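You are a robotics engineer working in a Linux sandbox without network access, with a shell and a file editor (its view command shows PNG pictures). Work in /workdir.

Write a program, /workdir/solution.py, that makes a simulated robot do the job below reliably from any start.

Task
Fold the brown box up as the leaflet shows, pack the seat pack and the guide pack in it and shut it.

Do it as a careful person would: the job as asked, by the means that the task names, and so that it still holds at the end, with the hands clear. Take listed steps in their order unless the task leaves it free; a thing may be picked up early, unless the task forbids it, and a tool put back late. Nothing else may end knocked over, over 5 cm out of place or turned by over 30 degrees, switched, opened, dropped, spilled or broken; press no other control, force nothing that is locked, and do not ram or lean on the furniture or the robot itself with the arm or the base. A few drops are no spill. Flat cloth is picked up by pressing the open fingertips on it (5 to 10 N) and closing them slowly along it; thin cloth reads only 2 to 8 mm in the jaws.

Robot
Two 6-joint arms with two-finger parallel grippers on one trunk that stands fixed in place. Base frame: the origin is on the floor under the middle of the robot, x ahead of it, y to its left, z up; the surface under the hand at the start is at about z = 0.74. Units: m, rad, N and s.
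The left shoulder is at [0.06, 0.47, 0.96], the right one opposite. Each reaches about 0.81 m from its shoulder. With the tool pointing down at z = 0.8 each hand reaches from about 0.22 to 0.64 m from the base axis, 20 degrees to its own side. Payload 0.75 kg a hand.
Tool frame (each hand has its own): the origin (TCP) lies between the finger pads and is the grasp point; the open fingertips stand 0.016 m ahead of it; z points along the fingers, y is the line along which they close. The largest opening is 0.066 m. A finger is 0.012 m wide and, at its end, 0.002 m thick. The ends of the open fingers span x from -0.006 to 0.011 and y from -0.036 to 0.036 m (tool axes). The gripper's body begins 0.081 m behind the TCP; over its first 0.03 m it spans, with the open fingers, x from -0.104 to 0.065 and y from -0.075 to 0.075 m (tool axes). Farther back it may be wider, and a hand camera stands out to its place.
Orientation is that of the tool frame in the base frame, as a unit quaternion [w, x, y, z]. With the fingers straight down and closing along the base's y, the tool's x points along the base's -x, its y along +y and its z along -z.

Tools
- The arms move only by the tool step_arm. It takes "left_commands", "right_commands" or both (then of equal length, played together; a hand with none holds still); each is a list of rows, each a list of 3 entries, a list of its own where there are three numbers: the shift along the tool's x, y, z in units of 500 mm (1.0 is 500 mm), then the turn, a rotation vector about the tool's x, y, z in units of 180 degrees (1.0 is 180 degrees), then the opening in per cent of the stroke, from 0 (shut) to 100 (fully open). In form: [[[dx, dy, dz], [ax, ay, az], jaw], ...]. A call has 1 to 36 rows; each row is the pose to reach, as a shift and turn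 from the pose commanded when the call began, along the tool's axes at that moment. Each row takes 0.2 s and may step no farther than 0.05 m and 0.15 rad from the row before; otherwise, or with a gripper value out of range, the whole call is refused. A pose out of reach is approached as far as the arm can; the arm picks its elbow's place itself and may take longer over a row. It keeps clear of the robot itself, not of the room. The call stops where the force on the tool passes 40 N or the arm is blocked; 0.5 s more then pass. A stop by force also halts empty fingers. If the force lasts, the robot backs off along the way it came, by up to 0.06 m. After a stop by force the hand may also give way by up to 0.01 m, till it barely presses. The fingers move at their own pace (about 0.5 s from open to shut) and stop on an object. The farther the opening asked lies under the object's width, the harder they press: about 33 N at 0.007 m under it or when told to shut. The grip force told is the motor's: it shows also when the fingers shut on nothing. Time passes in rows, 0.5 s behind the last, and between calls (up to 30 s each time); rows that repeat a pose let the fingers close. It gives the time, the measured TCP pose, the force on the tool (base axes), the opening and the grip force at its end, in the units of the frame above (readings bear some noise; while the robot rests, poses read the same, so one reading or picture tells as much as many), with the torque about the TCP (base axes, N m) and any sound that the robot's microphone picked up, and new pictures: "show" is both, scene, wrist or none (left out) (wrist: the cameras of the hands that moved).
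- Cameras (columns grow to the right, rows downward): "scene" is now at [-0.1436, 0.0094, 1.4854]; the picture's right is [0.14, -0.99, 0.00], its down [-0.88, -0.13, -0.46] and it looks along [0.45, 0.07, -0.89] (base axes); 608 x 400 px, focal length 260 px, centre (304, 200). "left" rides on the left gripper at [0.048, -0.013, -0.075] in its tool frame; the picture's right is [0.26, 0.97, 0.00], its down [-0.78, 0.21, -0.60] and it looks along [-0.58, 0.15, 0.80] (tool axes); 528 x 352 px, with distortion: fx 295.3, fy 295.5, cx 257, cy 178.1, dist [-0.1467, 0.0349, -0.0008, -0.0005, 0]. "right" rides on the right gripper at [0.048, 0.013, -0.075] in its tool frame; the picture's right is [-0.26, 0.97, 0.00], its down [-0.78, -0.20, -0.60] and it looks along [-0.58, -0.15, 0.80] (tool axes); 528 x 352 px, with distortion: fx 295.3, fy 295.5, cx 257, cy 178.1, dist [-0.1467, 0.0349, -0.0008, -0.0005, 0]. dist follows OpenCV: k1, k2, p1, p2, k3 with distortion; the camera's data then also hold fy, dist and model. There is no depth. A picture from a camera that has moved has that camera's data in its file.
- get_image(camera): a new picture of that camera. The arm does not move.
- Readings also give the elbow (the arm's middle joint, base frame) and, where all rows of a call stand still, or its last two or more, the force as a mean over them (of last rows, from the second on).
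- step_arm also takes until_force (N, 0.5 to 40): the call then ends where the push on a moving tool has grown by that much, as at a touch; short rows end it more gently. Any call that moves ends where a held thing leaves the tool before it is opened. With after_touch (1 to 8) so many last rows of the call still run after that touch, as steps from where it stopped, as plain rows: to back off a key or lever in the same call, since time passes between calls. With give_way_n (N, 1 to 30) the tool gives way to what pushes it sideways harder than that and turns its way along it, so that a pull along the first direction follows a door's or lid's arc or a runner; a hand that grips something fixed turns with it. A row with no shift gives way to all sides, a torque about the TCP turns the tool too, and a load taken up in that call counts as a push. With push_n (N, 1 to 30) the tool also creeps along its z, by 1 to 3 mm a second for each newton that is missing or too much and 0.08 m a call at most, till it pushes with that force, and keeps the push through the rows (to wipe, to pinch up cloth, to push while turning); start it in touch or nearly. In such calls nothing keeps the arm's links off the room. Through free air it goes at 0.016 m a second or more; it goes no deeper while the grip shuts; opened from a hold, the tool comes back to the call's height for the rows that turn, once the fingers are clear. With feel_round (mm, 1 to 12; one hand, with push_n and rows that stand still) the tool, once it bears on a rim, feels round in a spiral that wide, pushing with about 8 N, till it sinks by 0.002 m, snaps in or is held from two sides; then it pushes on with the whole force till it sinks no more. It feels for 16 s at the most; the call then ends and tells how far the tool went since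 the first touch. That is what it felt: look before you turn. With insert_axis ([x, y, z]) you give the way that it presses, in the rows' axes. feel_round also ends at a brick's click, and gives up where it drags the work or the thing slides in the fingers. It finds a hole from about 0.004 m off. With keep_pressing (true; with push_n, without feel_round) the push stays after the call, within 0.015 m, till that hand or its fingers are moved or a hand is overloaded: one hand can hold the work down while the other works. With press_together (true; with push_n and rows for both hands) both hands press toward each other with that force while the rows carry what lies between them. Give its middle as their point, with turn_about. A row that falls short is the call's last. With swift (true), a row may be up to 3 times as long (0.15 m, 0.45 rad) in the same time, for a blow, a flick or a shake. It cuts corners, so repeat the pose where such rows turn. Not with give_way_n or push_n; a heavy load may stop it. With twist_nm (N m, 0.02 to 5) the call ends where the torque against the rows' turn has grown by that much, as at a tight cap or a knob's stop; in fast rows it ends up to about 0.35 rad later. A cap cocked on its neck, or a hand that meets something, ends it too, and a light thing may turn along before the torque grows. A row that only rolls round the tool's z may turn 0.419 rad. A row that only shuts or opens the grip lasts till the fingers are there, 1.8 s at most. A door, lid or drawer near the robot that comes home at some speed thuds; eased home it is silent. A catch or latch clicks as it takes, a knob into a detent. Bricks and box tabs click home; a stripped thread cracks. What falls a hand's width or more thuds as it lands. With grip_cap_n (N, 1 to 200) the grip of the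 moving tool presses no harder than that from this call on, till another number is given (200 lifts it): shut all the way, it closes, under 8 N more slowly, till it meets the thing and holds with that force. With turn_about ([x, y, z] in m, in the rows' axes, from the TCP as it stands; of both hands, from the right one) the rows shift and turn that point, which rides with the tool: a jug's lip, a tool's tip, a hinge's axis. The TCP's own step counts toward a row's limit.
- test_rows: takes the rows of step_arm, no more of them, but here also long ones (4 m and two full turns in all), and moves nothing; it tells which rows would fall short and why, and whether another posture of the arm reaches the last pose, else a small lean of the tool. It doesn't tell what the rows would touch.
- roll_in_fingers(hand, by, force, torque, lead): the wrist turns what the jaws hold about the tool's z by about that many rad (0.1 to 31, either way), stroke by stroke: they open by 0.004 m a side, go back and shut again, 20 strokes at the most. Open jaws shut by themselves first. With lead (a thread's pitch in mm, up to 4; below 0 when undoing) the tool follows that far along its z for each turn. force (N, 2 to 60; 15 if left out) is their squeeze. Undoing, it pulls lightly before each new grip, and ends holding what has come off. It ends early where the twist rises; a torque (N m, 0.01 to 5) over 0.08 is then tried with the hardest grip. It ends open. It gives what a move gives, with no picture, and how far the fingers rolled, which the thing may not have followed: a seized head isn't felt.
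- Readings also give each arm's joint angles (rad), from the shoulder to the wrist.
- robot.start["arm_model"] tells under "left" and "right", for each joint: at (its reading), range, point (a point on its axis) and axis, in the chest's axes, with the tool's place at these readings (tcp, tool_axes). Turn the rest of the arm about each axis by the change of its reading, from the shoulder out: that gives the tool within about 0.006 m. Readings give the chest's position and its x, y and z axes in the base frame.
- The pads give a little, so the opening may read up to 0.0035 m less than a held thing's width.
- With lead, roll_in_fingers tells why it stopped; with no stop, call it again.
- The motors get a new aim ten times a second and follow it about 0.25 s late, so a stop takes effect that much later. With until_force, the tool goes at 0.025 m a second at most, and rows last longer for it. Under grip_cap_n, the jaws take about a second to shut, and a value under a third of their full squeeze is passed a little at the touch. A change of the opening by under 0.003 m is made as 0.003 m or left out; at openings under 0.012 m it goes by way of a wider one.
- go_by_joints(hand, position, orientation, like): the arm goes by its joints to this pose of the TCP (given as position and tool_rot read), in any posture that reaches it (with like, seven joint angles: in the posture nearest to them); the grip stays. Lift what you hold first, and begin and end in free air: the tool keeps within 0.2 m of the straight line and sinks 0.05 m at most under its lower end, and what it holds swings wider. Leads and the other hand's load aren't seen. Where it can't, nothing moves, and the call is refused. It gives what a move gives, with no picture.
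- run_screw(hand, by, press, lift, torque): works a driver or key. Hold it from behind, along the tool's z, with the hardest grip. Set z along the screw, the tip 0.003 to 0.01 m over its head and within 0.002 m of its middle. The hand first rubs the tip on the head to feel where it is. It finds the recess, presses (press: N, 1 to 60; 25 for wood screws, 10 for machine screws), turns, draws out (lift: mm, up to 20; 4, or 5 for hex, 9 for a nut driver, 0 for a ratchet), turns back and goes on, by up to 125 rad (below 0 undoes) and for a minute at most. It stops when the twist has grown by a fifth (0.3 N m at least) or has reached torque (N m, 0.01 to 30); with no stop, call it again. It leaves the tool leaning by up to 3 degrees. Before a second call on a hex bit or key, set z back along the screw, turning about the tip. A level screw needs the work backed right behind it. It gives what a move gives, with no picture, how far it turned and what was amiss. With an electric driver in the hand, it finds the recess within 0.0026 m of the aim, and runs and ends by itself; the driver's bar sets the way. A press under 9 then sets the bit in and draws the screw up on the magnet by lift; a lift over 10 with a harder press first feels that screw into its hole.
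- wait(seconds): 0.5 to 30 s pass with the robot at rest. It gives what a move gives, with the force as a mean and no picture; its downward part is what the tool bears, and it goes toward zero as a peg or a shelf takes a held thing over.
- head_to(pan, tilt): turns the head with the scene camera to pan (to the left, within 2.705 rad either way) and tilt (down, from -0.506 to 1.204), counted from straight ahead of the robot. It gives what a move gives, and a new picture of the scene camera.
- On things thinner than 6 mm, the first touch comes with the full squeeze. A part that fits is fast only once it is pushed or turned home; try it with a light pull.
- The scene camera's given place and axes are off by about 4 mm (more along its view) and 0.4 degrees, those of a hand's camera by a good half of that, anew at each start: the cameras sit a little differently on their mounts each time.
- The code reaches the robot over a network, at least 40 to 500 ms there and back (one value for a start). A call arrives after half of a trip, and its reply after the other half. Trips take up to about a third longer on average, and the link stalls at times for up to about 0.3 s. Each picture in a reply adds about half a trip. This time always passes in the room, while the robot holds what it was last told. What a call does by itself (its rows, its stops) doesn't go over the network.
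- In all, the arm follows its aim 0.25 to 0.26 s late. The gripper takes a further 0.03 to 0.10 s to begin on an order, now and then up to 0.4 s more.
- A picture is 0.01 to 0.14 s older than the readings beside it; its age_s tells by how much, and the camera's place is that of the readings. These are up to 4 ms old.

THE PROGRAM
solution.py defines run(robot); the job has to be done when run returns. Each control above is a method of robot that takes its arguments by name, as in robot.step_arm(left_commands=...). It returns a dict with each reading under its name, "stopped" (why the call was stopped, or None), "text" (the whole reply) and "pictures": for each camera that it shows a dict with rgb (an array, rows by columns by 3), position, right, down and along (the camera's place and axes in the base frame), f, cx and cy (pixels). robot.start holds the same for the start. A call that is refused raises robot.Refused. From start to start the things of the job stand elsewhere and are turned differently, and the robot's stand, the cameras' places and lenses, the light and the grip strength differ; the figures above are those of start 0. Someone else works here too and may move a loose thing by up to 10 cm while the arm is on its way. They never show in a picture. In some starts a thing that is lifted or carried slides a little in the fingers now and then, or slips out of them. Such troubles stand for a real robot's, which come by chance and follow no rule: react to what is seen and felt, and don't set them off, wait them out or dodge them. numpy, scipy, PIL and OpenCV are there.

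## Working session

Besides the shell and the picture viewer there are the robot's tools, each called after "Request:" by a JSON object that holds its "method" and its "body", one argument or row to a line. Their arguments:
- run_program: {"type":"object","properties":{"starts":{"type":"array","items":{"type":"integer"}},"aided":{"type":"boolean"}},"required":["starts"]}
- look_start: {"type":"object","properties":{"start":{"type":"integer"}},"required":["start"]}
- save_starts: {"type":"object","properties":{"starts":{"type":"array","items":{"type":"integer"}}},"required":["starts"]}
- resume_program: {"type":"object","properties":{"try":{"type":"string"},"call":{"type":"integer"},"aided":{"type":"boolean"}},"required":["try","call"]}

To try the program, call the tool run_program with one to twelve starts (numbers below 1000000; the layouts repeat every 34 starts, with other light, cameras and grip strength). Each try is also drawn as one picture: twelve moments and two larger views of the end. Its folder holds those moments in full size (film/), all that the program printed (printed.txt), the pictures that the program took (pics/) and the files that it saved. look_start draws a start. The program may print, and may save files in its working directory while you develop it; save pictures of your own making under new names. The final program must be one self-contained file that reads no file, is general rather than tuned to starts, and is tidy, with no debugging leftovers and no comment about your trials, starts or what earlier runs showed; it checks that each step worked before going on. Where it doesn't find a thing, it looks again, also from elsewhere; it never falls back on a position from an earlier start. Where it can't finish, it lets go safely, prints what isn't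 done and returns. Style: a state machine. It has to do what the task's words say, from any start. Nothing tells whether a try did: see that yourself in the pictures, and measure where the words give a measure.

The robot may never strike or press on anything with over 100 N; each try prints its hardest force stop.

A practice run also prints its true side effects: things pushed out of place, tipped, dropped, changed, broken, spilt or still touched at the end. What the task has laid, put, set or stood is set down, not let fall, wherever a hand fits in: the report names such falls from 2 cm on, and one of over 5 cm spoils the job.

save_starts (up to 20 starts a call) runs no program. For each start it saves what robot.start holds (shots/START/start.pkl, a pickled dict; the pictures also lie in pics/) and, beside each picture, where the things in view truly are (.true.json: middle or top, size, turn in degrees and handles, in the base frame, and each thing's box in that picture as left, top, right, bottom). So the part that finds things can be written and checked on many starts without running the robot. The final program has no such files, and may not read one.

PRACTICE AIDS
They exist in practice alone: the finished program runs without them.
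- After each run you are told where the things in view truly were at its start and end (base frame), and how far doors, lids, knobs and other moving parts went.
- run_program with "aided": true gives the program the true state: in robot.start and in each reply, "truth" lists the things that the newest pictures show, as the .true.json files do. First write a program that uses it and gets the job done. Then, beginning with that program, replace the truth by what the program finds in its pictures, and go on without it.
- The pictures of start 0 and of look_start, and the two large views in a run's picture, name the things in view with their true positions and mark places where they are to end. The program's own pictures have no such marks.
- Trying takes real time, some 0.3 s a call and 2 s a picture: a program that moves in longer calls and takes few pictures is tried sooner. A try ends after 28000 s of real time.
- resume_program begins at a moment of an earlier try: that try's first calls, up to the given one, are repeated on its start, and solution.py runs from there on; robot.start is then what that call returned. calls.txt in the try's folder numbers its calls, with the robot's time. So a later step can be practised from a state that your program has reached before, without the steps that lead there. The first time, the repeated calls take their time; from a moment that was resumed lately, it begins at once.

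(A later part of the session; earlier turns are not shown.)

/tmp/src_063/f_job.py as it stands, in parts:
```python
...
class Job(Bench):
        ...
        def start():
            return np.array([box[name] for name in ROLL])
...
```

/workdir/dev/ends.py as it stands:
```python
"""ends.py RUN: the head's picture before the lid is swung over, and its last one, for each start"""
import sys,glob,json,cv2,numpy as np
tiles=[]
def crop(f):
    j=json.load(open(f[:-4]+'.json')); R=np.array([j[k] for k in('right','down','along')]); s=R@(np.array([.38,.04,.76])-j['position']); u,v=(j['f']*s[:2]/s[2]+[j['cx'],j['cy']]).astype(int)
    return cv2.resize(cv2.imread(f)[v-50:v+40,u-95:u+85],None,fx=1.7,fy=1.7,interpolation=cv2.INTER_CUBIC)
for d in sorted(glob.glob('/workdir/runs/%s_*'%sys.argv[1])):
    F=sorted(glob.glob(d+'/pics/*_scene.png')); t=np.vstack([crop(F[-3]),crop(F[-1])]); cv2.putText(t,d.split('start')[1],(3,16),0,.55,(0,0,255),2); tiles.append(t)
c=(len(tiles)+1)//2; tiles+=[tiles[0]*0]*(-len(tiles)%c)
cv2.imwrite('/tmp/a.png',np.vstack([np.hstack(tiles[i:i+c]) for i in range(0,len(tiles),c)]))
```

```bash
cd /workdir && python3 dev/ends.py 095; python3 - <<'E'
import cv2,glob,numpy as np
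rows=[]
for s in (236,237,238,239,274,241,242,243,244,245):
    F=sorted(glob.glob(f'runs/095_start{s}/film/*.png'))
    a,b=cv2.imread(F[0])[:300,120:560],cv2.imread(F[-1])[:300,120:560]
    t=np.hstack([a,b]); t=cv2.resize(t,None,fx=620/t.shape[1],fy=620/t.shape[1],interpolation=cv2.INTER_AREA); cv2.putText(t,str(s),(3,20),0,.7,(0,0,255),2); rows.append(t)
rows+=[rows[0]*0]*2
cv2.imwrite('/tmp/b.png',np.vstack([np.hstack(rows[i:i+3]) for i in range(0,12,3)]))
E
grep -n -i -E "reach|click|stopped" runs/095_start243/calls.txt | cut -c1-260 | head -40
```

```text
(no output)
```

View /tmp/a.png

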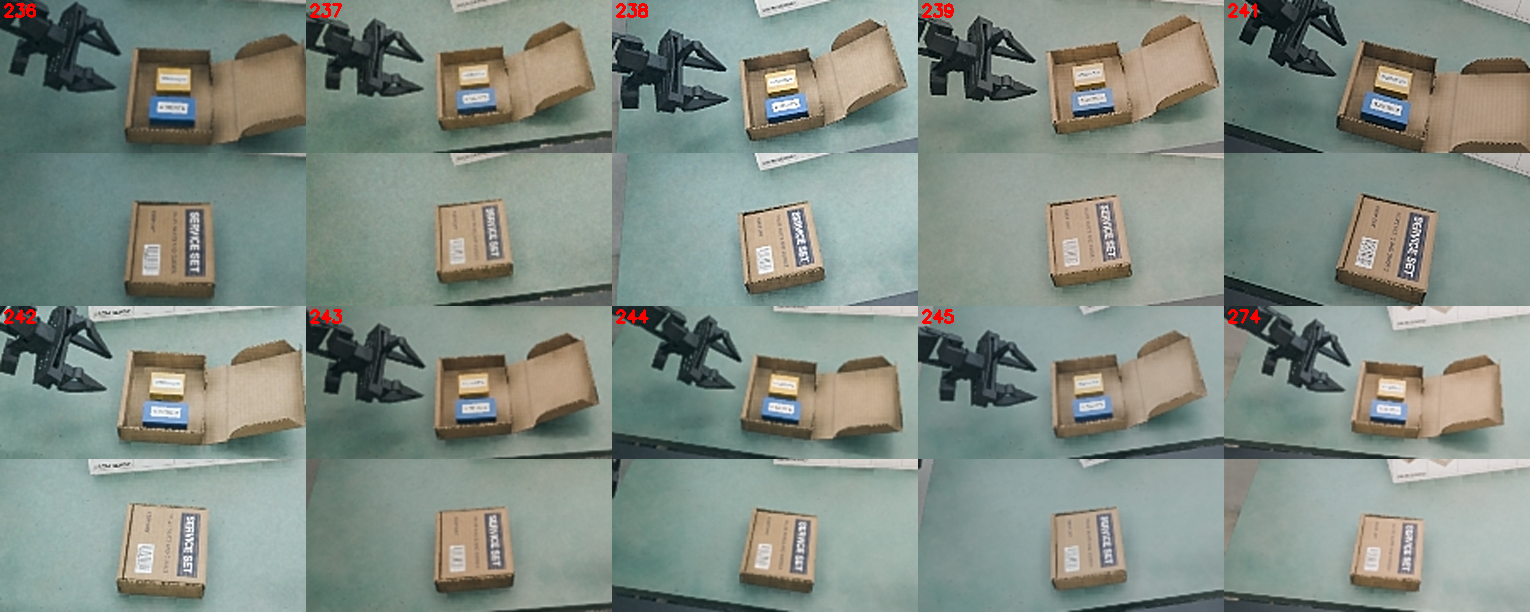

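View /tmp/b.png

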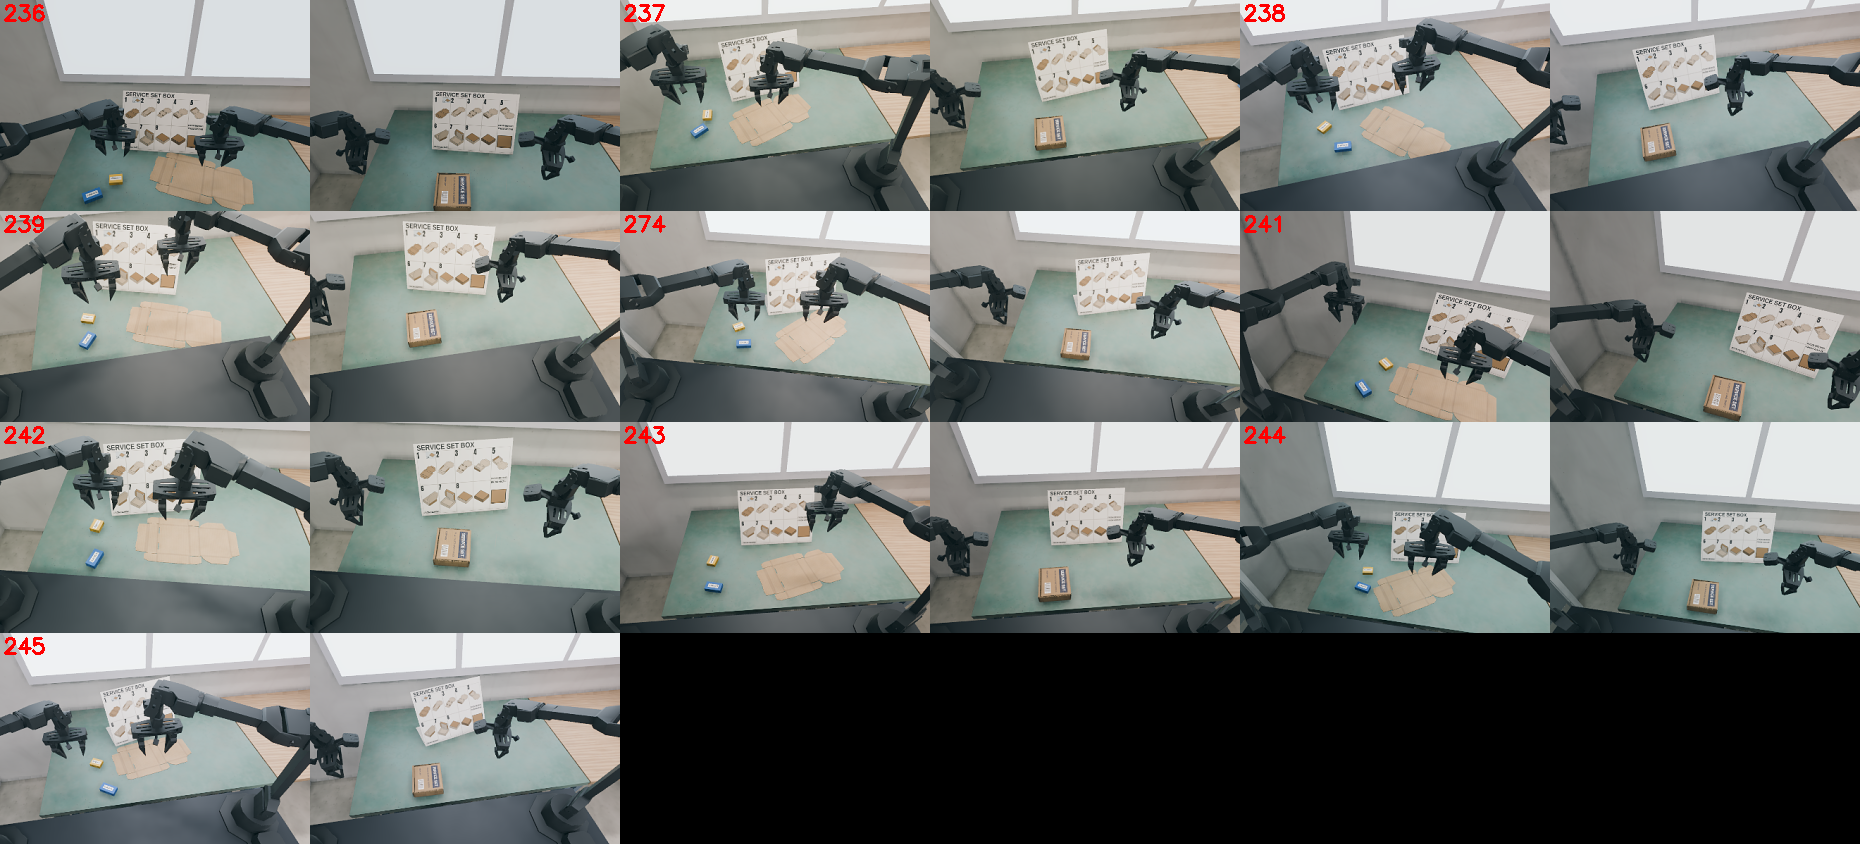

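View /workdir/runs/095_start243/film.png

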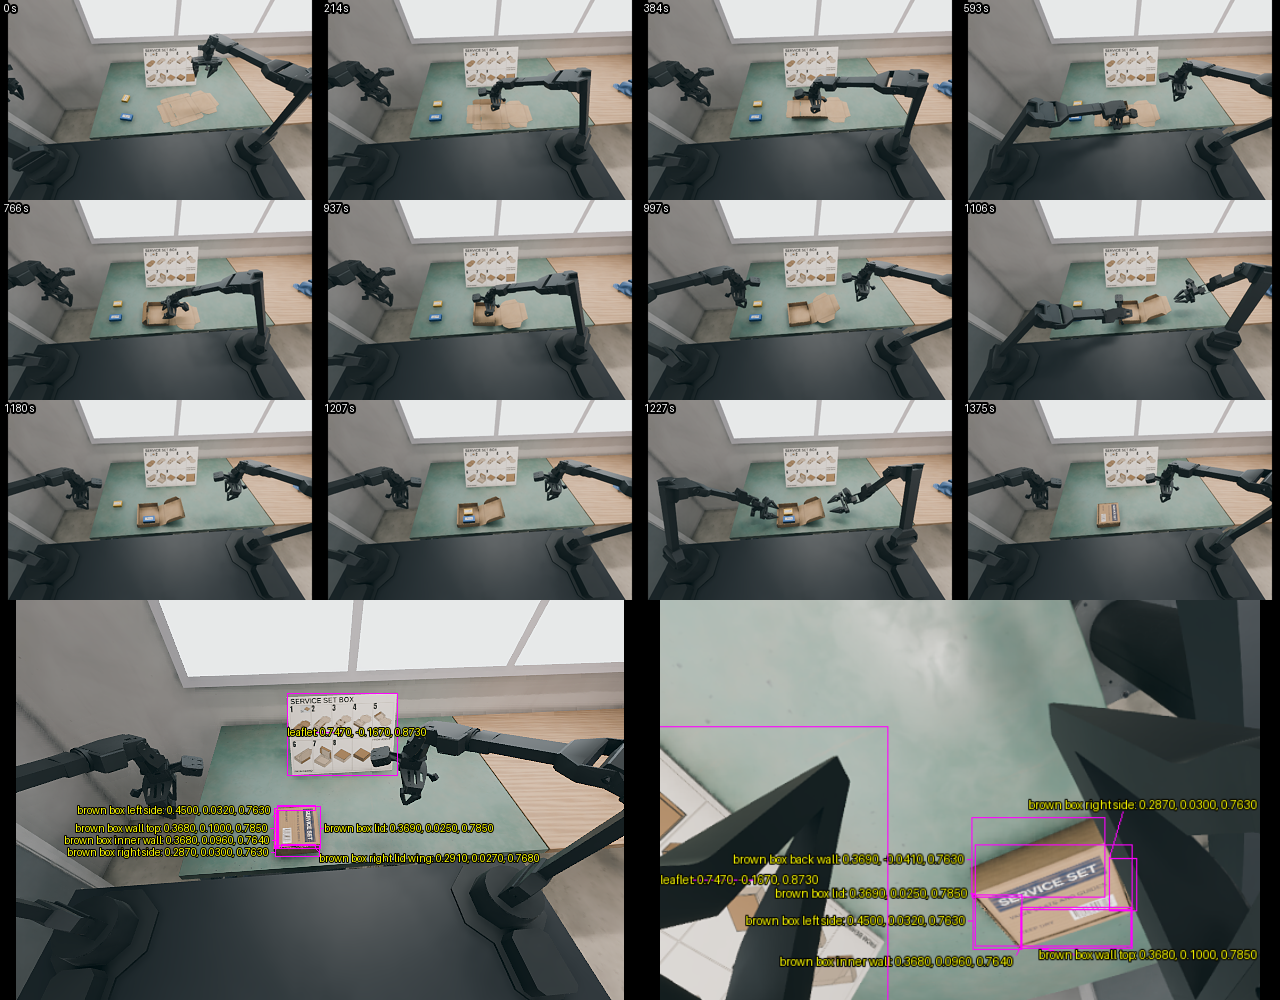

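```bash
cd /workdir && awk 'NR>=235 && NR<=400' runs/095_start243/calls.txt | cut -c1-150 | head -170; ls dev
```

```text
235 589.5 s step_arm
236 592.1 s step_arm
237 592.6 s get_image
238 593.2 s get_image
239 598.0 s step_arm
240 601.9 s step_arm
241 606.8 s wait
242 608.1 s step_arm
243 611.0 s step_arm
244 613.9 s go_by_joints
245 615.4 s go_by_joints
246 618.4 s step_arm
247 622.5 s step_arm
248 622.8 s get_image
249 623.3 s get_image
250 626.5 s step_arm
251 628.8 s step_arm
252 631.9 s step_arm
253 632.2 s get_image
254 632.8 s get_image
255 633.3 s get_image
256 635.6 s go_by_joints
257 637.0 s go_by_joints
258 641.3 s step_arm
259 641.6 s get_image
260 642.1 s get_image
261 645.3 s step_arm
262 647.6 s step_arm
263 649.1 s step_arm
264 649.5 s get_image
265 652.8 s step_arm
266 653.1 s get_image
267 653.7 s get_image
268 657.5 s step_arm
269 661.5 s step_arm
270 661.8 s get_image
271 662.4 s get_image
272 666.7 s step_arm
273 670.8 s step_arm
274 673.6 s wait
275 676.2 s step_arm
276 679.1 s step_arm
277 683.5 s step_arm
278 683.8 s get_image
279 684.3 s get_image
280 684.9 s get_image
281 693.4 s step_arm
282 693.7 s get_image
283 694.2 s get_image
284 697.6 s step_arm
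285 703.0 s step_arm
286 703.4 s get_image
287 704.0 s get_image
288 710.5 s step_arm
289 714.6 s step_arm
290 716.7 s step_arm
291 723.3 s step_arm
292 726.2 s step_arm
293 729.0 s step_arm
294 732.5 s step_arm
295 735.5 s step_arm
296 741.6 s step_arm
297 748.6 s step_arm
298 749.0 s get_image
299 749.5 s get_image
300 750.1 s get_image
301 752.4 s go_by_joints
302 753.9 s go_by_joints
303 757.5 s step_arm
304 765.3 s step_arm
305 765.6 s get_image
306 766.2 s get_image
307 769.5 s step_arm
308 773.4 s step_arm
309 773.8 s get_image
310 774.3 s get_image
311 779.7 s step_arm
312 784.4 s step_arm
313 785.8 s step_arm
314 787.8 s step_arm
315 793.7 s step_arm
316 795.4 s step_arm
317 798.0 s step_arm
318 801.0 s step_arm
319 801.3 s get_image
320 801.8 s get_image
321 803.5 s step_arm
322 804.8 s step_arm
323 806.0 s step_arm
324 807.3 s step_arm
325 810.6 s step_arm
326 812.1 s step_arm
327 814.4 s step_arm
328 820.2 s wait
329 822.0 s step_arm
330 823.6 s step_arm
331 826.5 s step_arm
332 829.8 s step_arm
333 836.3 s step_arm
334 842.8 s step_arm
335 843.1 s get_image
336 843.6 s get_image
337 844.1 s get_image
338 847.8 s step_arm
339 848.2 s get_image
340 848.7 s get_image
341 852.9 s step_arm
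342 868.8 s wait
343 872.4 s step_arm
344 873.8 s step_arm
345 874.2 s get_image
346 874.8 s get_image
347 879.1 s step_arm
348 880.5 s step_arm
349 896.5 s wait
350 899.7 s step_arm
351 902.5 s step_arm
352 906.4 s step_arm
353 906.7 s get_image
354 907.2 s get_image
355 912.0 s step_arm
356 916.1 s step_arm
357 919.6 s step_arm
358 922.8 s step_arm
359 925.8 s step_arm
360 927.3 s go_by_joints
361 927.7 s get_image
362 928.2 s get_image
363 928.8 s get_image
364 931.0 s go_by_joints
365 932.4 s go_by_joints
366 936.7 s step_arm
367 937.1 s get_image
368 937.6 s get_image
369 940.8 s step_arm
370 945.9 s step_arm
371 947.1 s step_arm
372 947.5 s get_image
373 950.9 s step_arm
374 951.2 s get_image
375 951.7 s get_image
376 956.5 s step_arm
377 956.9 s get_image
378 957.4 s get_image
379 962.1 s step_arm
380 966.7 s step_arm
381 982.5 s wait
382 986.6 s step_arm
383 989.5 s step_arm
384 992.4 s step_arm
385 996.7 s step_arm
386 997.0 s get_image
387 997.5 s get_image
388 998.0 s get_image
389 1005.4 s step_arm
390 1005.8 s get_image
391 1006.3 s get_image
392 1009.8 s step_arm
393 1012.2 s step_arm
394 1017.9 s step_arm
395 1018.2 s get_image
396 1018.8 s get_image
397 1024.4 s step_arm
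398 1030.0 s step_arm
399 1040.9 s wait
400 1043.5 s step_arm
angs.py
build.py
cal17.pkl
calib.py
dry.py
dry2.py
dry3.py
dry4.py
ends.py
exp.py
geo.py
half.npy
lagp.py
leaf.pkl
leaf_truth.py
lib0.py
lib1.py
mk.sh
model.py
mont.py
ops.py
ov.py
pk.sh
poses.npy
recov.py
reg.py
rl.py
scan.py
short.sh
sub.py
sum.sh
view.py
vis0.py
vt.py
wr.py
wrap.py
x
```

```bash
cd /workdir && cat dev/build.py; cat dev/wrap.py | head -120; cat dev/short.sh
```

```text
"""build.py final | [until=STATE] [from=RUNDIR:CALL] [state=NAME] [extra=FILE] [NAME=value (upper case: a global)]"""
import sys,glob,pickle,re,py_compile
src='\n\n\n'.join(open(f).read().strip('\n') for f in sorted(glob.glob('/workdir/src/*.py')))+'\n'; o=dict(a.split('=',1) for a in sys.argv[1:] if '=' in a)
def load(f):
    out=[]; f=open(f,'rb')
    while True:
        try: out.append(pickle.load(f))
        except EOFError: return out
if 'final' not in sys.argv:
    res=None
    if 'from' in o:
        run,call=o['from'].split(':'); d,=glob.glob('/workdir/runs/%s'%run) or glob.glob('/workdir/runs/%s_*'%run); call=int(call)
        S=[s for s in load(d+'/states.pkl') if s[0]==call and s[1]==o.get('state',s[1])]
        if S: res=pickle.dumps(S[-1])
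        elif not glob.glob(d+'/marks.pkl'): res=pickle.dumps((call,o['state'],[s for s in load(d+'/fits.pkl') if s[0]==call][-1][4]))
        else: res=pickle.dumps((call,o['state'],[s for s in load(d+'/marks.pkl') if s[0]==call][-1][1]))
    job=src[src.index('class Job'):]; states=['look']+sorted(set(re.findall(r"return '(\w+)'",job))-{'done','look'})+['calibrate','recover']
    if 'extra' in o: src+=open(o['extra']).read()
    src+=open('/workdir/dev/wrap.py').read()+'STATES=%r\nUNTIL=%r\nRESUME=%r\n'%(states,o.get('until'),res)+''.join('%s=%s\n'%kv for kv in o.items() if kv[0].isupper())
open('/workdir/solution.py','w').write(src); py_compile.compile('/workdir/solution.py',doraise=True); print('built')


# ================================================================ development wrapper
import pickle, sys, traceback, os, time
np.set_printoptions(suppress=True, linewidth=200, precision=2)
NAMES={'front':'front wall','top':'wall top','inner':'inner wall','back':'back wall','lid':'lid','flap':'lid flap','side+':'left side','side-':'right side','front ear+':'left front ear','front ear-':'right front ear','back ear+':'left back ear','back ear-':'right back ear','wing+':'left lid wing','wing-':'right lid wing'}
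def short(k): return k.replace('front ear','fe').replace('back ear','be')
def true_box(truth,box):
    T={t['name'].replace('brown box ',''):t for t in truth}
    if 'brown box' not in T: return box.but({k:T[n]['now'] for k,n in NAMES.items() if n in T})
    b=T['brown box']; out=box.placed(b['centre'][0],b['centre'][1],b['yaw']-180).but({k:T[n]['now'] for k,n in NAMES.items() if n in T}).but({'z':.7415,'tilt':b['tilt']})
    A=[];B=[]
    for k,n in NAMES.items():
        if n in T and k in('front','back','side+','side-'): A.append(box.panels[k]['pivot']); B.append(T[n]['pivot'])
    if len(A)>=3:
        A=np.array(A+[[0,0,0]]);B=np.array(B+[b['centre']]); R=Rotation.align_vectors(B-B.mean(0),A-A.mean(0))[0].as_matrix(); t=B.mean(0)-R@A.mean(0)
        y=np.degrees(np.arctan2(R[1,0],R[0,0])); out=out.placed(t[0],t[1],out['yaw']+np.clip(wrap(y-out['yaw'],180),-.5,.5))
    return out.but({'yaw':wrap(out['yaw'],180)})
class Log:
    def __init__(s,robot):
        s.robot=robot; s.start=robot.start; s.Refused=robot.Refused; s.f=open('log.pkl','wb'); s.n=0; s.t=0; s.notes=[]; s.tb=Thing('box',blank_panels(),0); s.T={}; s.said={}; s.note('start',{},robot.start)
    def note(s,name,k,r):
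        s.t=r.get('time_s',s.t); s.tb=true_box(r.get('truth',[]),s.tb); s.T.update({t['name']:t for t in r.get('truth',[])})
        s.notes+=[l for l in r.get('text','').split('\n') if re.search('heard',l)]+(['STOP '+r['stopped'][:60]] if r.get('stopped') else [])
        if 'left_position' in r: s.last=r
        q=dict(r); q['pictures']={c:{**p,'rgb':cv2.imencode('.png',np.asarray(p['rgb']))[1]} for c,p in r.get('pictures',{}).items()}
        pickle.dump((name,k,q,s.n),s.f); s.f.flush()
    def __getattr__(s,name):
        fn=getattr(s.robot,name)
        def call(**k):
            r=fn(**k); s.n+=1; s.note(name,k,r); return r
        return call
def fmt(v,d=0): return '['+' '.join('%.*f'%(d,x) for x in v)+']'
def tip_force(a):
    mid,half=a.slack(a.q); e=a.q-a.chain.inverse(*a.command,a.q)[0]-mid; w=1/(half*STIFFNESS)
    return np.linalg.lstsq(a.chain.jacobian(a.q+a.offset,TIP)[:3].T*w[:,None],-e*STIFFNESS*w,rcond=None)[0]
ARM=('offset','low','high','jaw','command','goal','drag','force')
OWN=('stowed','rig','left','right','hands','box','packs','sight')
def snapshot(j):
    return dict(arms={a.name:{k:getattr(a,k) for k in ARM} for a in j.hands},things=[t.state for t in j.sight.things],shapes=[t.shapes for t in j.sight.things],clicks=j.rig.clicks,stowed=[t.name for t in j.stowed],balances=j.rig.balances,x=j.sight.x,P=j.sight.P,known=[t.name for t in j.sight.known],own={k:v for k,v in vars(j).items() if k not in OWN and not callable(v) and not isinstance(v,Thing)})
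def upgrade(s):
    if 'pitch' in s['things'][0]: return s
    s=dict(s); n=len(s['x']); at=[n-8-14,n-8-14,n-4,n-4,n,n]; s['x']=np.insert(s['x'],at,0); P=np.insert(np.insert(s['P'],at,0,0),at,0,1)
    for i in np.array(at)+np.arange(6): P[i,i]=1e-4
    s['P']=P; s['things']=[{**t,'pitch':0.,'roll':0.} for t in s['things']]; return s
def restore(j,s):
    for a in j.hands: vars(a).update(s['arms'][a.name])
    s=upgrade(s); j.stowed={t for t in j.packs if t.name in s.get('stowed',())}
    for t,st in zip(j.sight.things,s['things']): t.state=dict(st)
    for t,st in zip(j.sight.things,s.get('shapes',[])): t.shapes=st
    j.rig.clicks=s.get('clicks',0); j.rig.balances=dict(s.get('balances',{}))
    if 'shapes' not in s:
        a,b=[j.sight.index[t.name] for t in j.packs]; j.packs[0].state,j.packs[1].state=j.packs[1].state,j.packs[0].state
    j.sight.x,j.sight.P=s['x'].copy(),s['P'].copy(); j.sight.known={t for t in j.sight.things if t.name in s["known"]}; vars(j).update(s['own'])
class Enough(Exception): pass
def run(robot):
    if not globals().get('LOUD'): sys.stdout.flush(); sys.stdout=open('out.txt','w',buffering=1)
    L=Log(robot); j=Job(L); first='look'; keep=open('states.pkl','wb'); fits=open('fits.pkl','wb'); marks=open('marks.pkl','wb'); t0=time.time()
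    if RESUME: L.n,first,s=pickle.loads(RESUME); restore(j,s)
    def who():
        f=sys._getframe(2); out=[]
        while f and len(out)<2:
            n=f.f_code.co_name
            if n not in('_run_module_as_main',"_run_code","run_path","play","see",'travel','track','wrapped','run','send','fit','locate') and n[0]!='<': out.append(n)
            f=f.f_back
        return '.'.join(out[::-1])
    def changes():
        b=L.tb; t=' '.join('%s %.0f'%(short(k),b[k]) for k in NAMES if abs(b[k]-L.said.get(k,0))>(.9 if k=='top' else 1.5)); L.said.update({k:b[k] for k in NAMES if abs(b[k]-L.said.get(k,0))>(.9 if k=='top' else 1.5)})
        pose=np.array([b['x']*1e3,b['y']*1e3,b['yaw']])
        if (np.abs(pose-L.said.get('pose',0))>[1.5,1.5,1]).any(): t='box%s '%fmt(pose)+t; L.said['pose']=pose
        if b.state.get('tilt',0)>1: t+=' tilt %d'%b['tilt']
        t+=' '+' '.join(L.notes); L.notes.clear(); return t
    play=Path.play
    def played(path,*a,**k):
        try: play(path,*a,**k)
        finally:
            pickle.dump((L.n,snapshot(j)),marks); marks.flush()
            h=path.hand; b=j.box; print('  m',L.n,who(),h.name[0]+fmt(b.local(h.pose()[0]),1),'e'+fmt((h.pose()[0]-path.p)@b.R*1e3),'F'+fmt(tip_force(h)@b.R),'w%.1f'%h.width,changes())
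    Path.play=played
    fit=Sight.fit; descend=Sight.descend
    def descended(S,*a): S.trials.append(descend(S,*a)); return S.trials[-1]
    Sight.descend=descended
    def fitted(S,thing,views,guesses=({},),*a,**k):
        pickle.dump((L.n,thing.name,[v.camera for v in views],list(guesses),snapshot(j),L.tb.state),fits); fits.flush(); was=thing.but({})
        S.trials=[]; ok=fit(S,thing,views,guesses,*a,**k); t=''
        if thing is j.box: b=L.tb; t=' '.join('%s %.0f/%.0f'%(short(k),thing[k],b[k]) for k in NAMES if abs(thing[k]-b[k])>3); half=180
        else: T=L.T.get(thing.name,{'centre':[0,0,0],'yaw':0}); b=thing.placed(*T['centre'][:2],T['yaw']); half=90; t='p%.0f r%.0f tilt %s z %.0f/%.0f'%(thing['pitch'],thing['roll'],T.get('tilt'),thing['z']*1e3,T['centre'][2]*1e3)
        print(' v',L.n,who(),thing.name[:5],''.join(v.camera[0] for v in views),'ok' if ok else 'FAIL','%.2f'%max(S.trials,key=lambda t:t['merit'])['support'],'moved'+fmt([*((thing.middle-was.middle)[:2]*1e3),thing['yaw']-was['yaw']]),
              'err'+fmt([*((thing.middle-b.middle)[:2]*1e3),wrap(thing['yaw']-b['yaw'],half)],1) if L.T else fmt([*(thing.middle[:2]*1e3),thing['yaw']])+' '.join('%s %.0f'%(short(k),thing[k]) for k in thing.keys[4:] if abs(thing[k]-was[k])>3),t if L.T else '','|',changes())
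        pickle.dump((L.n,snapshot(j)),marks); marks.flush()
        return ok
    Sight.fit=fitted
    for name in STATES:
        def wrapped(name=name,f=getattr(j,name)):
            pickle.dump((L.n,name,snapshot(j)),keep); keep.flush(); print('##',L.n,name,'t %.0f real %.0f'%(L.t,time.time()-t0),changes())
            if name==UNTIL: raise Enough()
            return f()
        setattr(j,name,wrapped)
    try: j.run(first)
    except Enough: pass
    except Exception: print(traceback.format_exc())
    print('## end',L.n,'t %.0f real %.0f'%(L.t,time.time()-t0),changes(),*[fmt(np.degrees(a.offset),1) for a in j.hands])
#!/bin/bash
cd /workdir; r=$(ls -d runs/*/ | tail -1 | cut -c6-8); r=${1:-$r}
for d in runs/${r}_*; do echo "${d#*start}: $(grep '^## end' $d/out.txt | cut -d' ' -f3-5) $(grep -E "^[a-z_]+:|Error|Not done" -A1 $d/out.txt | grep -v '^--' | sed -E 's/^## ([0-9]+).*/@\1;/' | cut -c1-110 | head -12 | tr '\n' ' ')"; done; date
```

```bash
cd /workdir && python3 dev/build.py until=fold_lid
```

```text
built
```

Request:
{"method": "run_program", "body": {
  "starts": [243],
  "aided": true
}}

```text
start 243: the program ran to its end; ended at 859 s after 331 calls; force stops 0; side effects: none; picture: runs/096_start243/film.png
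truly, at the start (base frame, m): brown box middle [0.421, -0.208, 0.741], turned -165.0 degrees; seat pack middle [0.367, 0.179, 0.752], turned -103.0 degrees; brown box inside top [0.421, -0.21, 0.743], turned -165.0 degrees; guide pack middle [0.537, 0.199, 0.75], turned -17.0 degrees; brown box back wall middle [0.444, -0.298, 0.741], turned to -0.0 degrees (shut 90.0, open 0.0); brown box right back ear middle [0.345, -0.324, 0.741], turned to 0.0 degrees (shut 90.0, open 0.0); brown box lid middle [0.467, -0.383, 0.741], turned to 0.0 degrees (shut 90.0, open 0.0); brown box right side middle [0.321, -0.234, 0.741], turned to 0.0 degrees (shut 90.0, open 0.0); brown box left back ear middle [0.544, -0.272, 0.741], turned to 0.0 degrees (shut 90.0, open 0.0); brown box right lid wing middle [0.377, -0.41, 0.741], turned to 0.0 degrees (shut 90.0, open 0.0); brown box left side middle [0.521, -0.182, 0.741], turned to 0.0 degrees (shut 90.0, open 0.0); brown box left lid wing middle [0.557, -0.362, 0.741], turned to 0.0 degrees (shut 90.0, open 0.0); brown box front wall middle [0.397, -0.118, 0.741], turned to -0.0 degrees (shut 90.0, open 0.0); brown box lid flap middle [0.488, -0.464, 0.741], turned to 0.0 degrees (shut 90.0, open 0.0); brown box right front ear middle [0.297, -0.142, 0.741], turned to -0.0 degrees (shut 90.0, open 0.0); brown box wall top middle [0.391, -0.094, 0.741], turned to -0.0 degrees (shut 90.0, open 0.0)
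truly, at the end (base frame, m): brown box middle [0.366, -0.036, 0.741], turned -180.0 degrees; seat pack middle [0.367, 0.252, 0.752], turned -90.0 degrees; brown box inside top [0.366, -0.038, 0.743], turned -180.0 degrees; guide pack middle [0.488, 0.252, 0.75], turned -90.0 degrees; brown box lid flap middle [0.368, -0.274, 0.839], turned to 0.1 degrees (shut 90.0, open 0.0); brown box lid middle [0.367, -0.202, 0.797], turned to -0.7 degrees (shut 90.0, open 0.0); brown box right lid wing middle [0.274, -0.205, 0.799], turned to 1.5 degrees (shut 90.0, open 0.0); brown box left lid wing middle [0.46, -0.204, 0.799], turned to 0.1 degrees (shut 90.0, open 0.0); brown box wall top middle [0.365, 0.032, 0.784], turned to 92.7 degrees (shut 90.0, open 0.0); brown box front wall middle [0.365, 0.036, 0.763], turned to 89.3 degrees (shut 90.0, open 0.0); brown box right front ear middle [0.311, 0.032, 0.763], turned to 89.5 degrees (shut 90.0, open 0.0); brown box back wall middle [0.366, -0.126, 0.753], turned to 31.0 degrees (shut 90.0, open 0.0); brown box inner wall middle [0.365, 0.028, 0.763], turned to 86.3 degrees (shut 90.0, open 0.0); brown box right back ear middle [0.309, -0.107, 0.763], turned to 86.2 degrees (shut 90.0, open 0.0); brown box left back ear middle [0.423, -0.105, 0.763], turned to 86.9 degrees (shut 90.0, open 0.0); brown box right side middle [0.284, -0.037, 0.763], turned to 89.4 degrees (shut 90.0, open 0.0)
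truly, parts that move: brown box back wall turns from 90 (shut) to 0 (open) degrees: -0 at the start, -1 to 71.7 on the way, 31 at the end; brown box right back ear turns from 90 (shut) to 0 (open) degrees: 0 at the start, -9.2 to 146 on the way, 86.2 at the end; brown box lid turns from 90 (shut) to 0 (open) degrees: 0 at the start, -0.7 to 0.4 on the way, -0.7 at the end; brown box right side turns from 90 (shut) to 0 (open) degrees: 0 at the start, 0 to 143.9 on the way, 89.4 at the end; brown box left back ear turns from 90 (shut) to 0 (open) degrees: 0 at the start, -11.9 to 147.1 on the way, 86.9 at the end; brown box right lid wing turns from 90 (shut) to 0 (open) degrees: 0 at the start, 0 to 1.6 on the way, 1.5 at the end; brown box left side turns from 90 (shut) to 0 (open) degrees: 0 at the start, 0 to 140.1 on the way, 89.7 at the end; brown box left lid wing turns from 90 (shut) to 0 (open) degrees: 0 at the start, 0 to 0.2 on the way, 0.1 at the end
```

```bash
cd /workdir && cp /tmp/solution_093.py solution.py; awk '/crease_front t/{p=1} p' runs/096_start243/out.txt | cut -c1-200 | head -130
```

```text
## 239 crease_front t 590 real 850  
  m 240 press.approach r[1.9 -17.1 41.7] e[2 -0 0] F[1 1 -5] w66.0  
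 v 242 press.approach brown sr ok 0.98 moved[0 1 0] err[3.1 0.2 -0.4]  |  
  m 243 slide.press r[-0.0 -10.1 1.7] e[-0 -0 -0] F[-1 -1 -12] w66.0  
  m 244 slide.drag r[-1.4 140.2 2.4] e[-0 -3 1] F[-0 5 -19] w66.0 box[376 -39 1]  
  m 245 slide.drag r[-1.4 140.2 2.3] e[-0 0 -0] F[-1 -1 -11] w66.0  
 v 246 slide.drag brown s ok 0.97 moved[-2 -2 2] err[2.3 0.5 -0.1]  |  
  m 247 slide.lift r[1.4 -8.4 71.9] e[-0 -0 -0] F[-1 -2 5] w66.0  
 v 249 crease_front.slide brown sr ok 0.96 moved[0 -1 0] err[3.0 0.4 -0.1]  |  
  m 250 crease_front.watch r[-45.4 -320.5 199.6] e[-0 -1 1] F[-0 -1 -2] w66.0  
  m 251 grip.approach l[-91.1 48.9 66.5] e[-2 3 -5] F[-2 2 10] w29.6  
 v 253 grip.approach brown sl ok 0.96 moved[-0 -0 -0] err[2.7 0.3 -0.1]  |  
  m 254 tip_over.grip l[-84.8 55.9 25.9] e[0 2 -6] F[0 1 -5] w1.8  
  m 255 crease_front.tip_over l[-89.8 90.6 27.5] e[-5 3 -5] F[5 -1 2] w1.8 box[369 -8 -1] front 54 top 1 tilt 54 
  m 257 crease_front.tip_over l[-85.6 54.6 29.9] e[-1 1 -2] F[-2 2 13] w1.8 box[375 -42 1] front 28 tilt 2 
  m 258 tip_over.release l[-90.7 42.3 82.0] e[-0 -1 1] F[-1 0 8] w22.9  
  m 259 survey.watch l[-33.1 319.3 200.4] e[-2 -1 2] F[-0 0 -2] w66.0  
 v 262 crease_front.survey brown slr ok 0.96 moved[-1 -4 0] err[2.0 -0.6 0.4]  |  
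## 262 crease_inner t 640 real 929  
  m 263 grip.approach l[-25.3 165.4 56.5] e[-0 0 -1] F[-1 1 2] w38.0  
 v 265 grip.approach brown sl ok 0.93 moved[0 0 -0] err[2.8 -0.2 -0.0]  |  
  m 266 crease_inner.grip l[-22.4 135.2 27.8] e[3 -3 -0] F[-1 1 0] w1.8 box[375 -39 1] front 17 top 12 inner 16 
  m 267 crease_inner l[-24.4 112.7 18.2] e[1 1 -6] F[-1 -1 7] w1.8 box[373 -43 2] front 11 top 10 inner 102 tilt 11 
  m 269 crease_inner l[-24.3 125.5 40.1] e[1 1 -1] F[1 -3 2] w1.8 box[372 -39 1] front 22 top 1 inner 54 
  m 270 crease_inner.release l[-24.5 136.3 88.8] e[1 1 -2] F[0 0 3] w22.9  
  m 271 survey.watch l[-29.6 320.9 198.2] e[0 0 -0] F[-1 2 1] w65.8  
 v 274 crease_inner.survey brown slr ok 0.95 moved[-4 2 -0] err[1.7 -1.0 0.1] front 25/22 inner 50/54 |  
## 274 roll_front t 670 real 966  
  m 275 press.approach r[-20.6 -28.8 39.2] e[-1 0 -0] F[2 3 -3] w66.0  
 v 277 press.approach brown sr ok 0.91 moved[-0 1 -0] err[2.0 -0.4 -0.0] front 25/22 inner 50/54 |  
  m 278 roll_front.press r[-19.4 -11.1 3.5] e[1 1 0] F[-2 -3 -12] w66.0  
  m 279 roll_front.approach l[-29.9 134.8 72.7] e[0 1 -2] F[2 -6 -4] w65.8  
 v 281 roll_front.approach brown sl ok 0.86 moved[-0 -1 -0] err[2.2 -0.5 0.0] inner 50/54 |  
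  m 282 roll_front l[-28.7 55.7 57.7] e[1 -0 -0] F[-3 3 7] w62.1 box[371 -40 1] front 90 fe+ 90 fe- 90 
  m 283 roll_front l[-29.4 54.7 28.6] e[1 -1 -1] F[-0 -5 -9] w39.3 top 8 inner 101 fe+ 96 fe- 96 
  m 284 roll_front l[-28.9 65.8 19.2] e[1 -3 3] F[-1 -1 -0] w8.6 box[371 -42 1] top 57 inner 122 side+ 87 side- 87 fe+ 90 fe- 90 
## 284 latch_front t 708 real 1020  
  m 285 latch_front l[-29.2 65.9 19.1] e[-0 0 -0] F[-1 -0 1] w9.1 top 58 
  m 286 latch_front.lift r[-21.1 -15.2 21.2] e[-1 -1 -2] F[1 1 -2] w66.0 box[370 -43 1]  
  m 287 latch_front r[54.6 59.4 67.5] e[-0 -1 -3] F[-2 -2 1] w24.2  
 v 289 latch_front brown sr ok 0.91 moved[-1 -4 -0] err[3.1 -0.0 -0.5] top 55/58 side+ 84/88 side- 83/88 fe+ 87/90 fe- 86/90 |  
  m 290 latch_front r[54.9 67.0 51.5] e[-0 1 -1] F[0 1 -1] w0.0  
  m 291 latch_front r[55.1 65.5 51.9] e[0 -1 -1] F[0 1 1] w0.0  
  m 292 latch_front r[54.3 66.9 52.7] e[-1 0 -1] F[1 1 3] w0.0  
  m 293 latch_front r[55.1 68.0 49.4] e[-0 1 2] F[-0 -1 1] w0.0 inner 120 
  m 294 latch_front r[54.9 67.9 49.1] e[-1 1 2] F[-2 1 -13] w0.0 top 61 
  m 295 latch_front r[54.8 67.6 48.9] e[-1 1 2] F[-2 2 -17] w0.0 top 66 inner 114 
  m 296 latch_front l[-32.3 68.1 16.9] e[-2 1 -2] F[-1 1 -5] w9.1 box[368 -44 1] top 82 inner 99 heard: click, click
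  m 298 latch_front r[52.8 65.5 45.4] e[-3 -1 -2] F[0 1 -4] w0.0 top 90 inner 91 side+ 89 side- 89 
  m 299 latch_front l[-33.2 68.5 15.2] e[-0 0 -0] F[2 -1 -5] w9.1  
  m 300 latch_front.release l[-58.9 69.3 57.5] e[-1 1 -2] F[-2 2 2] w33.0  
  m 301 latch_front r[54.8 -39.7 99.2] e[-0 0 -1] F[-1 -2 4] w0.0 top 88 
  m 302 survey.watch l[-26.5 319.2 199.9] e[1 -1 2] F[-1 1 8] w66.0  
  m 303 survey.watch r[-37.7 -320.2 198.3] e[-1 -1 0] F[-1 -1 1] w65.8  
 v 306 latch_front.survey brown slr ok 0.90 moved[-4 -1 0] err[1.2 -1.0 0.1] top 61/88 inner 129/91 side+ 85/89 side- 83/89 fe+ 86/90 fe- 86/90 |  
## 306 seat_front t 758 real 1095  
  m 307 press.approach l[7.2 64.7 77.2] e[-3 3 -8] F[-0 0 4] w66.0  
 v 309 press.approach brown sl ok 0.85 moved[1 0 -0] err[2.2 -0.6 -0.1] side+ 85/89 side- 83/89 fe+ 86/90 fe- 86/90 |  
  m 310 seat_front.press l[9.9 66.6 44.4] e[-0 -0 -1] F[-2 3 -25] w65.8 top 91 
  m 312 seat_front.lift l[9.9 66.3 83.5] e[0 -0 -1] F[-0 -0 5] w66.0 top 93 inner 86 
  m 313 press.approach l[-10.9 63.0 80.7] e[-1 2 -4] F[-0 -0 -3] w66.0  
 v 315 press.approach brown sl ok 0.85 moved[-0 0 0] err[2.3 -0.4 -0.1] top 88/93 inner 92/86 side+ 85/90 side- 83/90 fe+ 86/90 fe- 86/90 |  
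  m 316 seat_front.press l[-9.8 67.4 44.6] e[0 0 -1] F[-1 2 -25] w66.0 top 94 
  m 318 seat_front.lift l[-9.3 67.0 84.6] e[0 -1 -0] F[-2 2 11] w66.0 top 93 
  m 319 seat_front.watch l[-25.3 319.4 196.5] e[0 -1 -2] F[-3 2 2] w66.0  
## 319 crease_back t 817 real 1173  
  m 320 grip.approach r[-92.7 -38.7 64.8] e[-3 -2 -3] F[0 1 -1] w31.2  
 v 322 grip.approach brown sr ok 0.86 moved[0 -1 0] err[2.2 -0.6 -0.1] top 88/93 inner 92/86 side+ 85/90 side- 83/90 fe+ 86/90 fe- 86/90 |  
  m 323 tip_over.grip r[-86.5 -53.8 29.5] e[-1 0 -3] F[1 0 -2] w1.8 box[366 -45 1]  tilt 6 
  m 324 crease_back.tip_over r[-87.3 -96.6 27.2] e[-2 -1 -0] F[1 -4 1] w1.8 box[365 -101 -4] back 69 be+ 88 be- 88 wing- 2 tilt 69 
  m 326 crease_back.tip_over r[-85.1 -53.1 33.0] e[0 1 1] F[-1 -1 6] w1.8 box[366 -38 0] back 33 be- 86 tilt 13 
  m 327 tip_over.release r[-91.6 -31.7 76.2] e[-1 1 -1] F[-1 -0 7] w22.9 box[366 -36 0] back 31 
  m 328 survey.watch r[-33.2 -319.7 197.2] e[-0 -0 -1] F[1 0 -9] w65.8  
 v 331 crease_back.survey brown slr ok 0.86 moved[-2 9 0] err[1.3 0.3 0.3] top 88/93 inner 92/86 side+ 86/90 side- 83/89 fe+ 86/90 fe- 86/90 |  
## 331 fold_lid t 858 real 1237  
## end 331 t 858 real 1237   [-0.7 -0.4 0.3 1.3 -0.6 2.7] [-0.8 -0.5 0.7 1.9 -1.0 -1.1]
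```

```bash
cd /workdir && cat > solution.py <<'E'
def run(robot):
    print(robot.start['text'])
E
```

```text
(no output)
```

Request:
{"method": "resume_program", "body": {
  "try": "095_start243",
  "call": 242
}}

```text
start 243: the program ran to its end; ended at 608 s after 0 calls; force stops 0; side effects: set box right side is still touched; picture: runs/097_start243/film.png
truly, at the start (base frame, m): brown box middle [0.421, -0.208, 0.741], turned -165.0 degrees; seat pack middle [0.367, 0.179, 0.752], turned -103.0 degrees; brown box inside top [0.421, -0.21, 0.743], turned -165.0 degrees; guide pack middle [0.537, 0.199, 0.75], turned -17.0 degrees; brown box back wall middle [0.444, -0.298, 0.741], turned to -0.0 degrees (shut 90.0, open 0.0); brown box right back ear middle [0.345, -0.324, 0.741], turned to 0.0 degrees (shut 90.0, open 0.0); brown box lid middle [0.467, -0.383, 0.741], turned to 0.0 degrees (shut 90.0, open 0.0); brown box right side middle [0.321, -0.234, 0.741], turned to 0.0 degrees (shut 90.0, open 0.0); brown box left back ear middle [0.544, -0.272, 0.741], turned to 0.0 degrees (shut 90.0, open 0.0); brown box right lid wing middle [0.377, -0.41, 0.741], turned to 0.0 degrees (shut 90.0, open 0.0); brown box left side middle [0.521, -0.182, 0.741], turned to 0.0 degrees (shut 90.0, open 0.0); brown box left lid wing middle [0.557, -0.362, 0.741], turned to 0.0 degrees (shut 90.0, open 0.0); brown box front wall middle [0.397, -0.118, 0.741], turned to -0.0 degrees (shut 90.0, open 0.0); brown box lid flap middle [0.488, -0.464, 0.741], turned to 0.0 degrees (shut 90.0, open 0.0); brown box right front ear middle [0.297, -0.142, 0.741], turned to -0.0 degrees (shut 90.0, open 0.0); brown box wall top middle [0.391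, -0.094, 0.741], turned to -0.0 degrees (shut 90.0, open 0.0)
truly, at the end (base frame, m): brown box middle [0.372, -0.011, 0.795], turned 179.0 degrees; seat pack middle [0.368, 0.253, 0.752], turned -90.0 degrees; brown box inside top [0.372, -0.011, 0.797], turned 179.0 degrees; guide pack middle [0.488, 0.254, 0.75], turned -90.0 degrees; brown box right front ear middle [0.314, 0.057, 0.76], turned to 85.9 degrees (shut 90.0, open 0.0); brown box right side middle [0.286, 0.007, 0.809], turned to 77.5 degrees (shut 90.0, open 0.0); brown box front wall middle [0.374, 0.059, 0.741], turned to 48.4 degrees (shut 90.0, open 0.0); brown box inner wall middle [0.375, 0.108, 0.742], turned to 0.1 degrees (shut 90.0, open 0.0); brown box right back ear middle [0.309, -0.037, 0.864], turned to 86.3 degrees (shut 90.0, open 0.0); brown box left front ear middle [0.431, 0.053, 0.759], turned to 85.2 degrees (shut 90.0, open 0.0); brown box lid flap middle [0.368, -0.19, 0.989], turned to 0.0 degrees (shut 90.0, open 0.0); brown box back wall middle [0.371, -0.073, 0.864], turned to -0.9 degrees (shut 90.0, open 0.0); brown box left side middle [0.457, 0.003, 0.809], turned to 83.4 degrees (shut 90.0, open 0.0); brown box left back ear middle [0.431, -0.041, 0.863], turned to 86.3 degrees (shut 90.0, open 0.0); brown box lid middle [0.37, -0.133, 0.928], turned to -0.1 degrees (shut 90.0, open 0.0); brown box right lid wing middle [0.277, -0.133, 0.93], turned to 0.2 degrees (shut 90.0, open 0.0)
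truly, parts that move: brown box back wall turns from 90 (shut) to 0 (open) degrees: -0 at the start, -0.9 to 0.3 on the way, -0.9 at the end; brown box right back ear turns from 90 (shut) to 0 (open) degrees: 0 at the start, -1.6 to 146.3 on the way, 86.3 at the end; brown box lid turns from 90 (shut) to 0 (open) degrees: 0 at the start, -0.2 to 0.3 on the way, -0.1 at the end; brown box right side turns from 90 (shut) to 0 (open) degrees: 0 at the start, 0 to 134.4 on the way, 77.5 at the end; brown box left back ear turns from 90 (shut) to 0 (open) degrees: 0 at the start, -12 to 147.1 on the way, 86.3 at the end; brown box right lid wing turns from 90 (shut) to 0 (open) degrees: 0 at the start, 0 to 0.2 on the way, 0.2 at the end; brown box left side turns from 90 (shut) to 0 (open) degrees: 0 at the start, 0 to 140.1 on the way, 83.4 at the end; brown box left lid wing turns from 90 (shut) to 0 (open) degrees: 0 at the start, 0 to 0.1 on the way, 0 at the end
time_s: 608.1
left_position: [0.2785, 0.0509, 0.7869]
left_tool_rot: [0.278, 0.662, 0.679, -0.151]
left_contact_force: [-5.4, 9.0, 12.0]
left_moment: [-0.27, 0.0, -0.25]
left_width: 0.0018
left_gripper_force: 33.2
left_joint angles: [1.031, 0.482, 0.0, 2.082, 1.925, 0.15, -2.396]
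left_elbow: [0.1589, 0.3051, 1.1981]
left hand out of reach, approached as far as the arm can: row 2 (row 2: the arm can't take that pose from this posture; short by 0.005 m and 0.035 rad)
right_position: [0.3389, -0.3572, 0.9592]
right_tool_rot: [-0.01, -0.612, 0.791, -0.013]
right_contact_force: [5.4, 3.8, -2.2]
right_moment: [0.04, -0.11, -0.04]
right_width: 0.0658
right_gripper_force: 0.0
right_joint angles: [0.405, -0.122, 0.0, 2.054, -0.033, 1.222, -0.902]
right_elbow: [0.0811, -0.461, 1.265]
left joints allow a turn about the tool's z of: [0.698, -3.665]
chest position: [-0.0003, -0.0001, 0.9601]
chest axes: [[1.0, 0.0, 0.0002], [0.0, 1.0, 0.0], [-0.0002, 0.0, 1.0]]
head pan, tilt: [-0.086, 0.869]
```

```bash
cd /workdir && cp /tmp/solution_093.py solution.py
```

```text
(no output)
```

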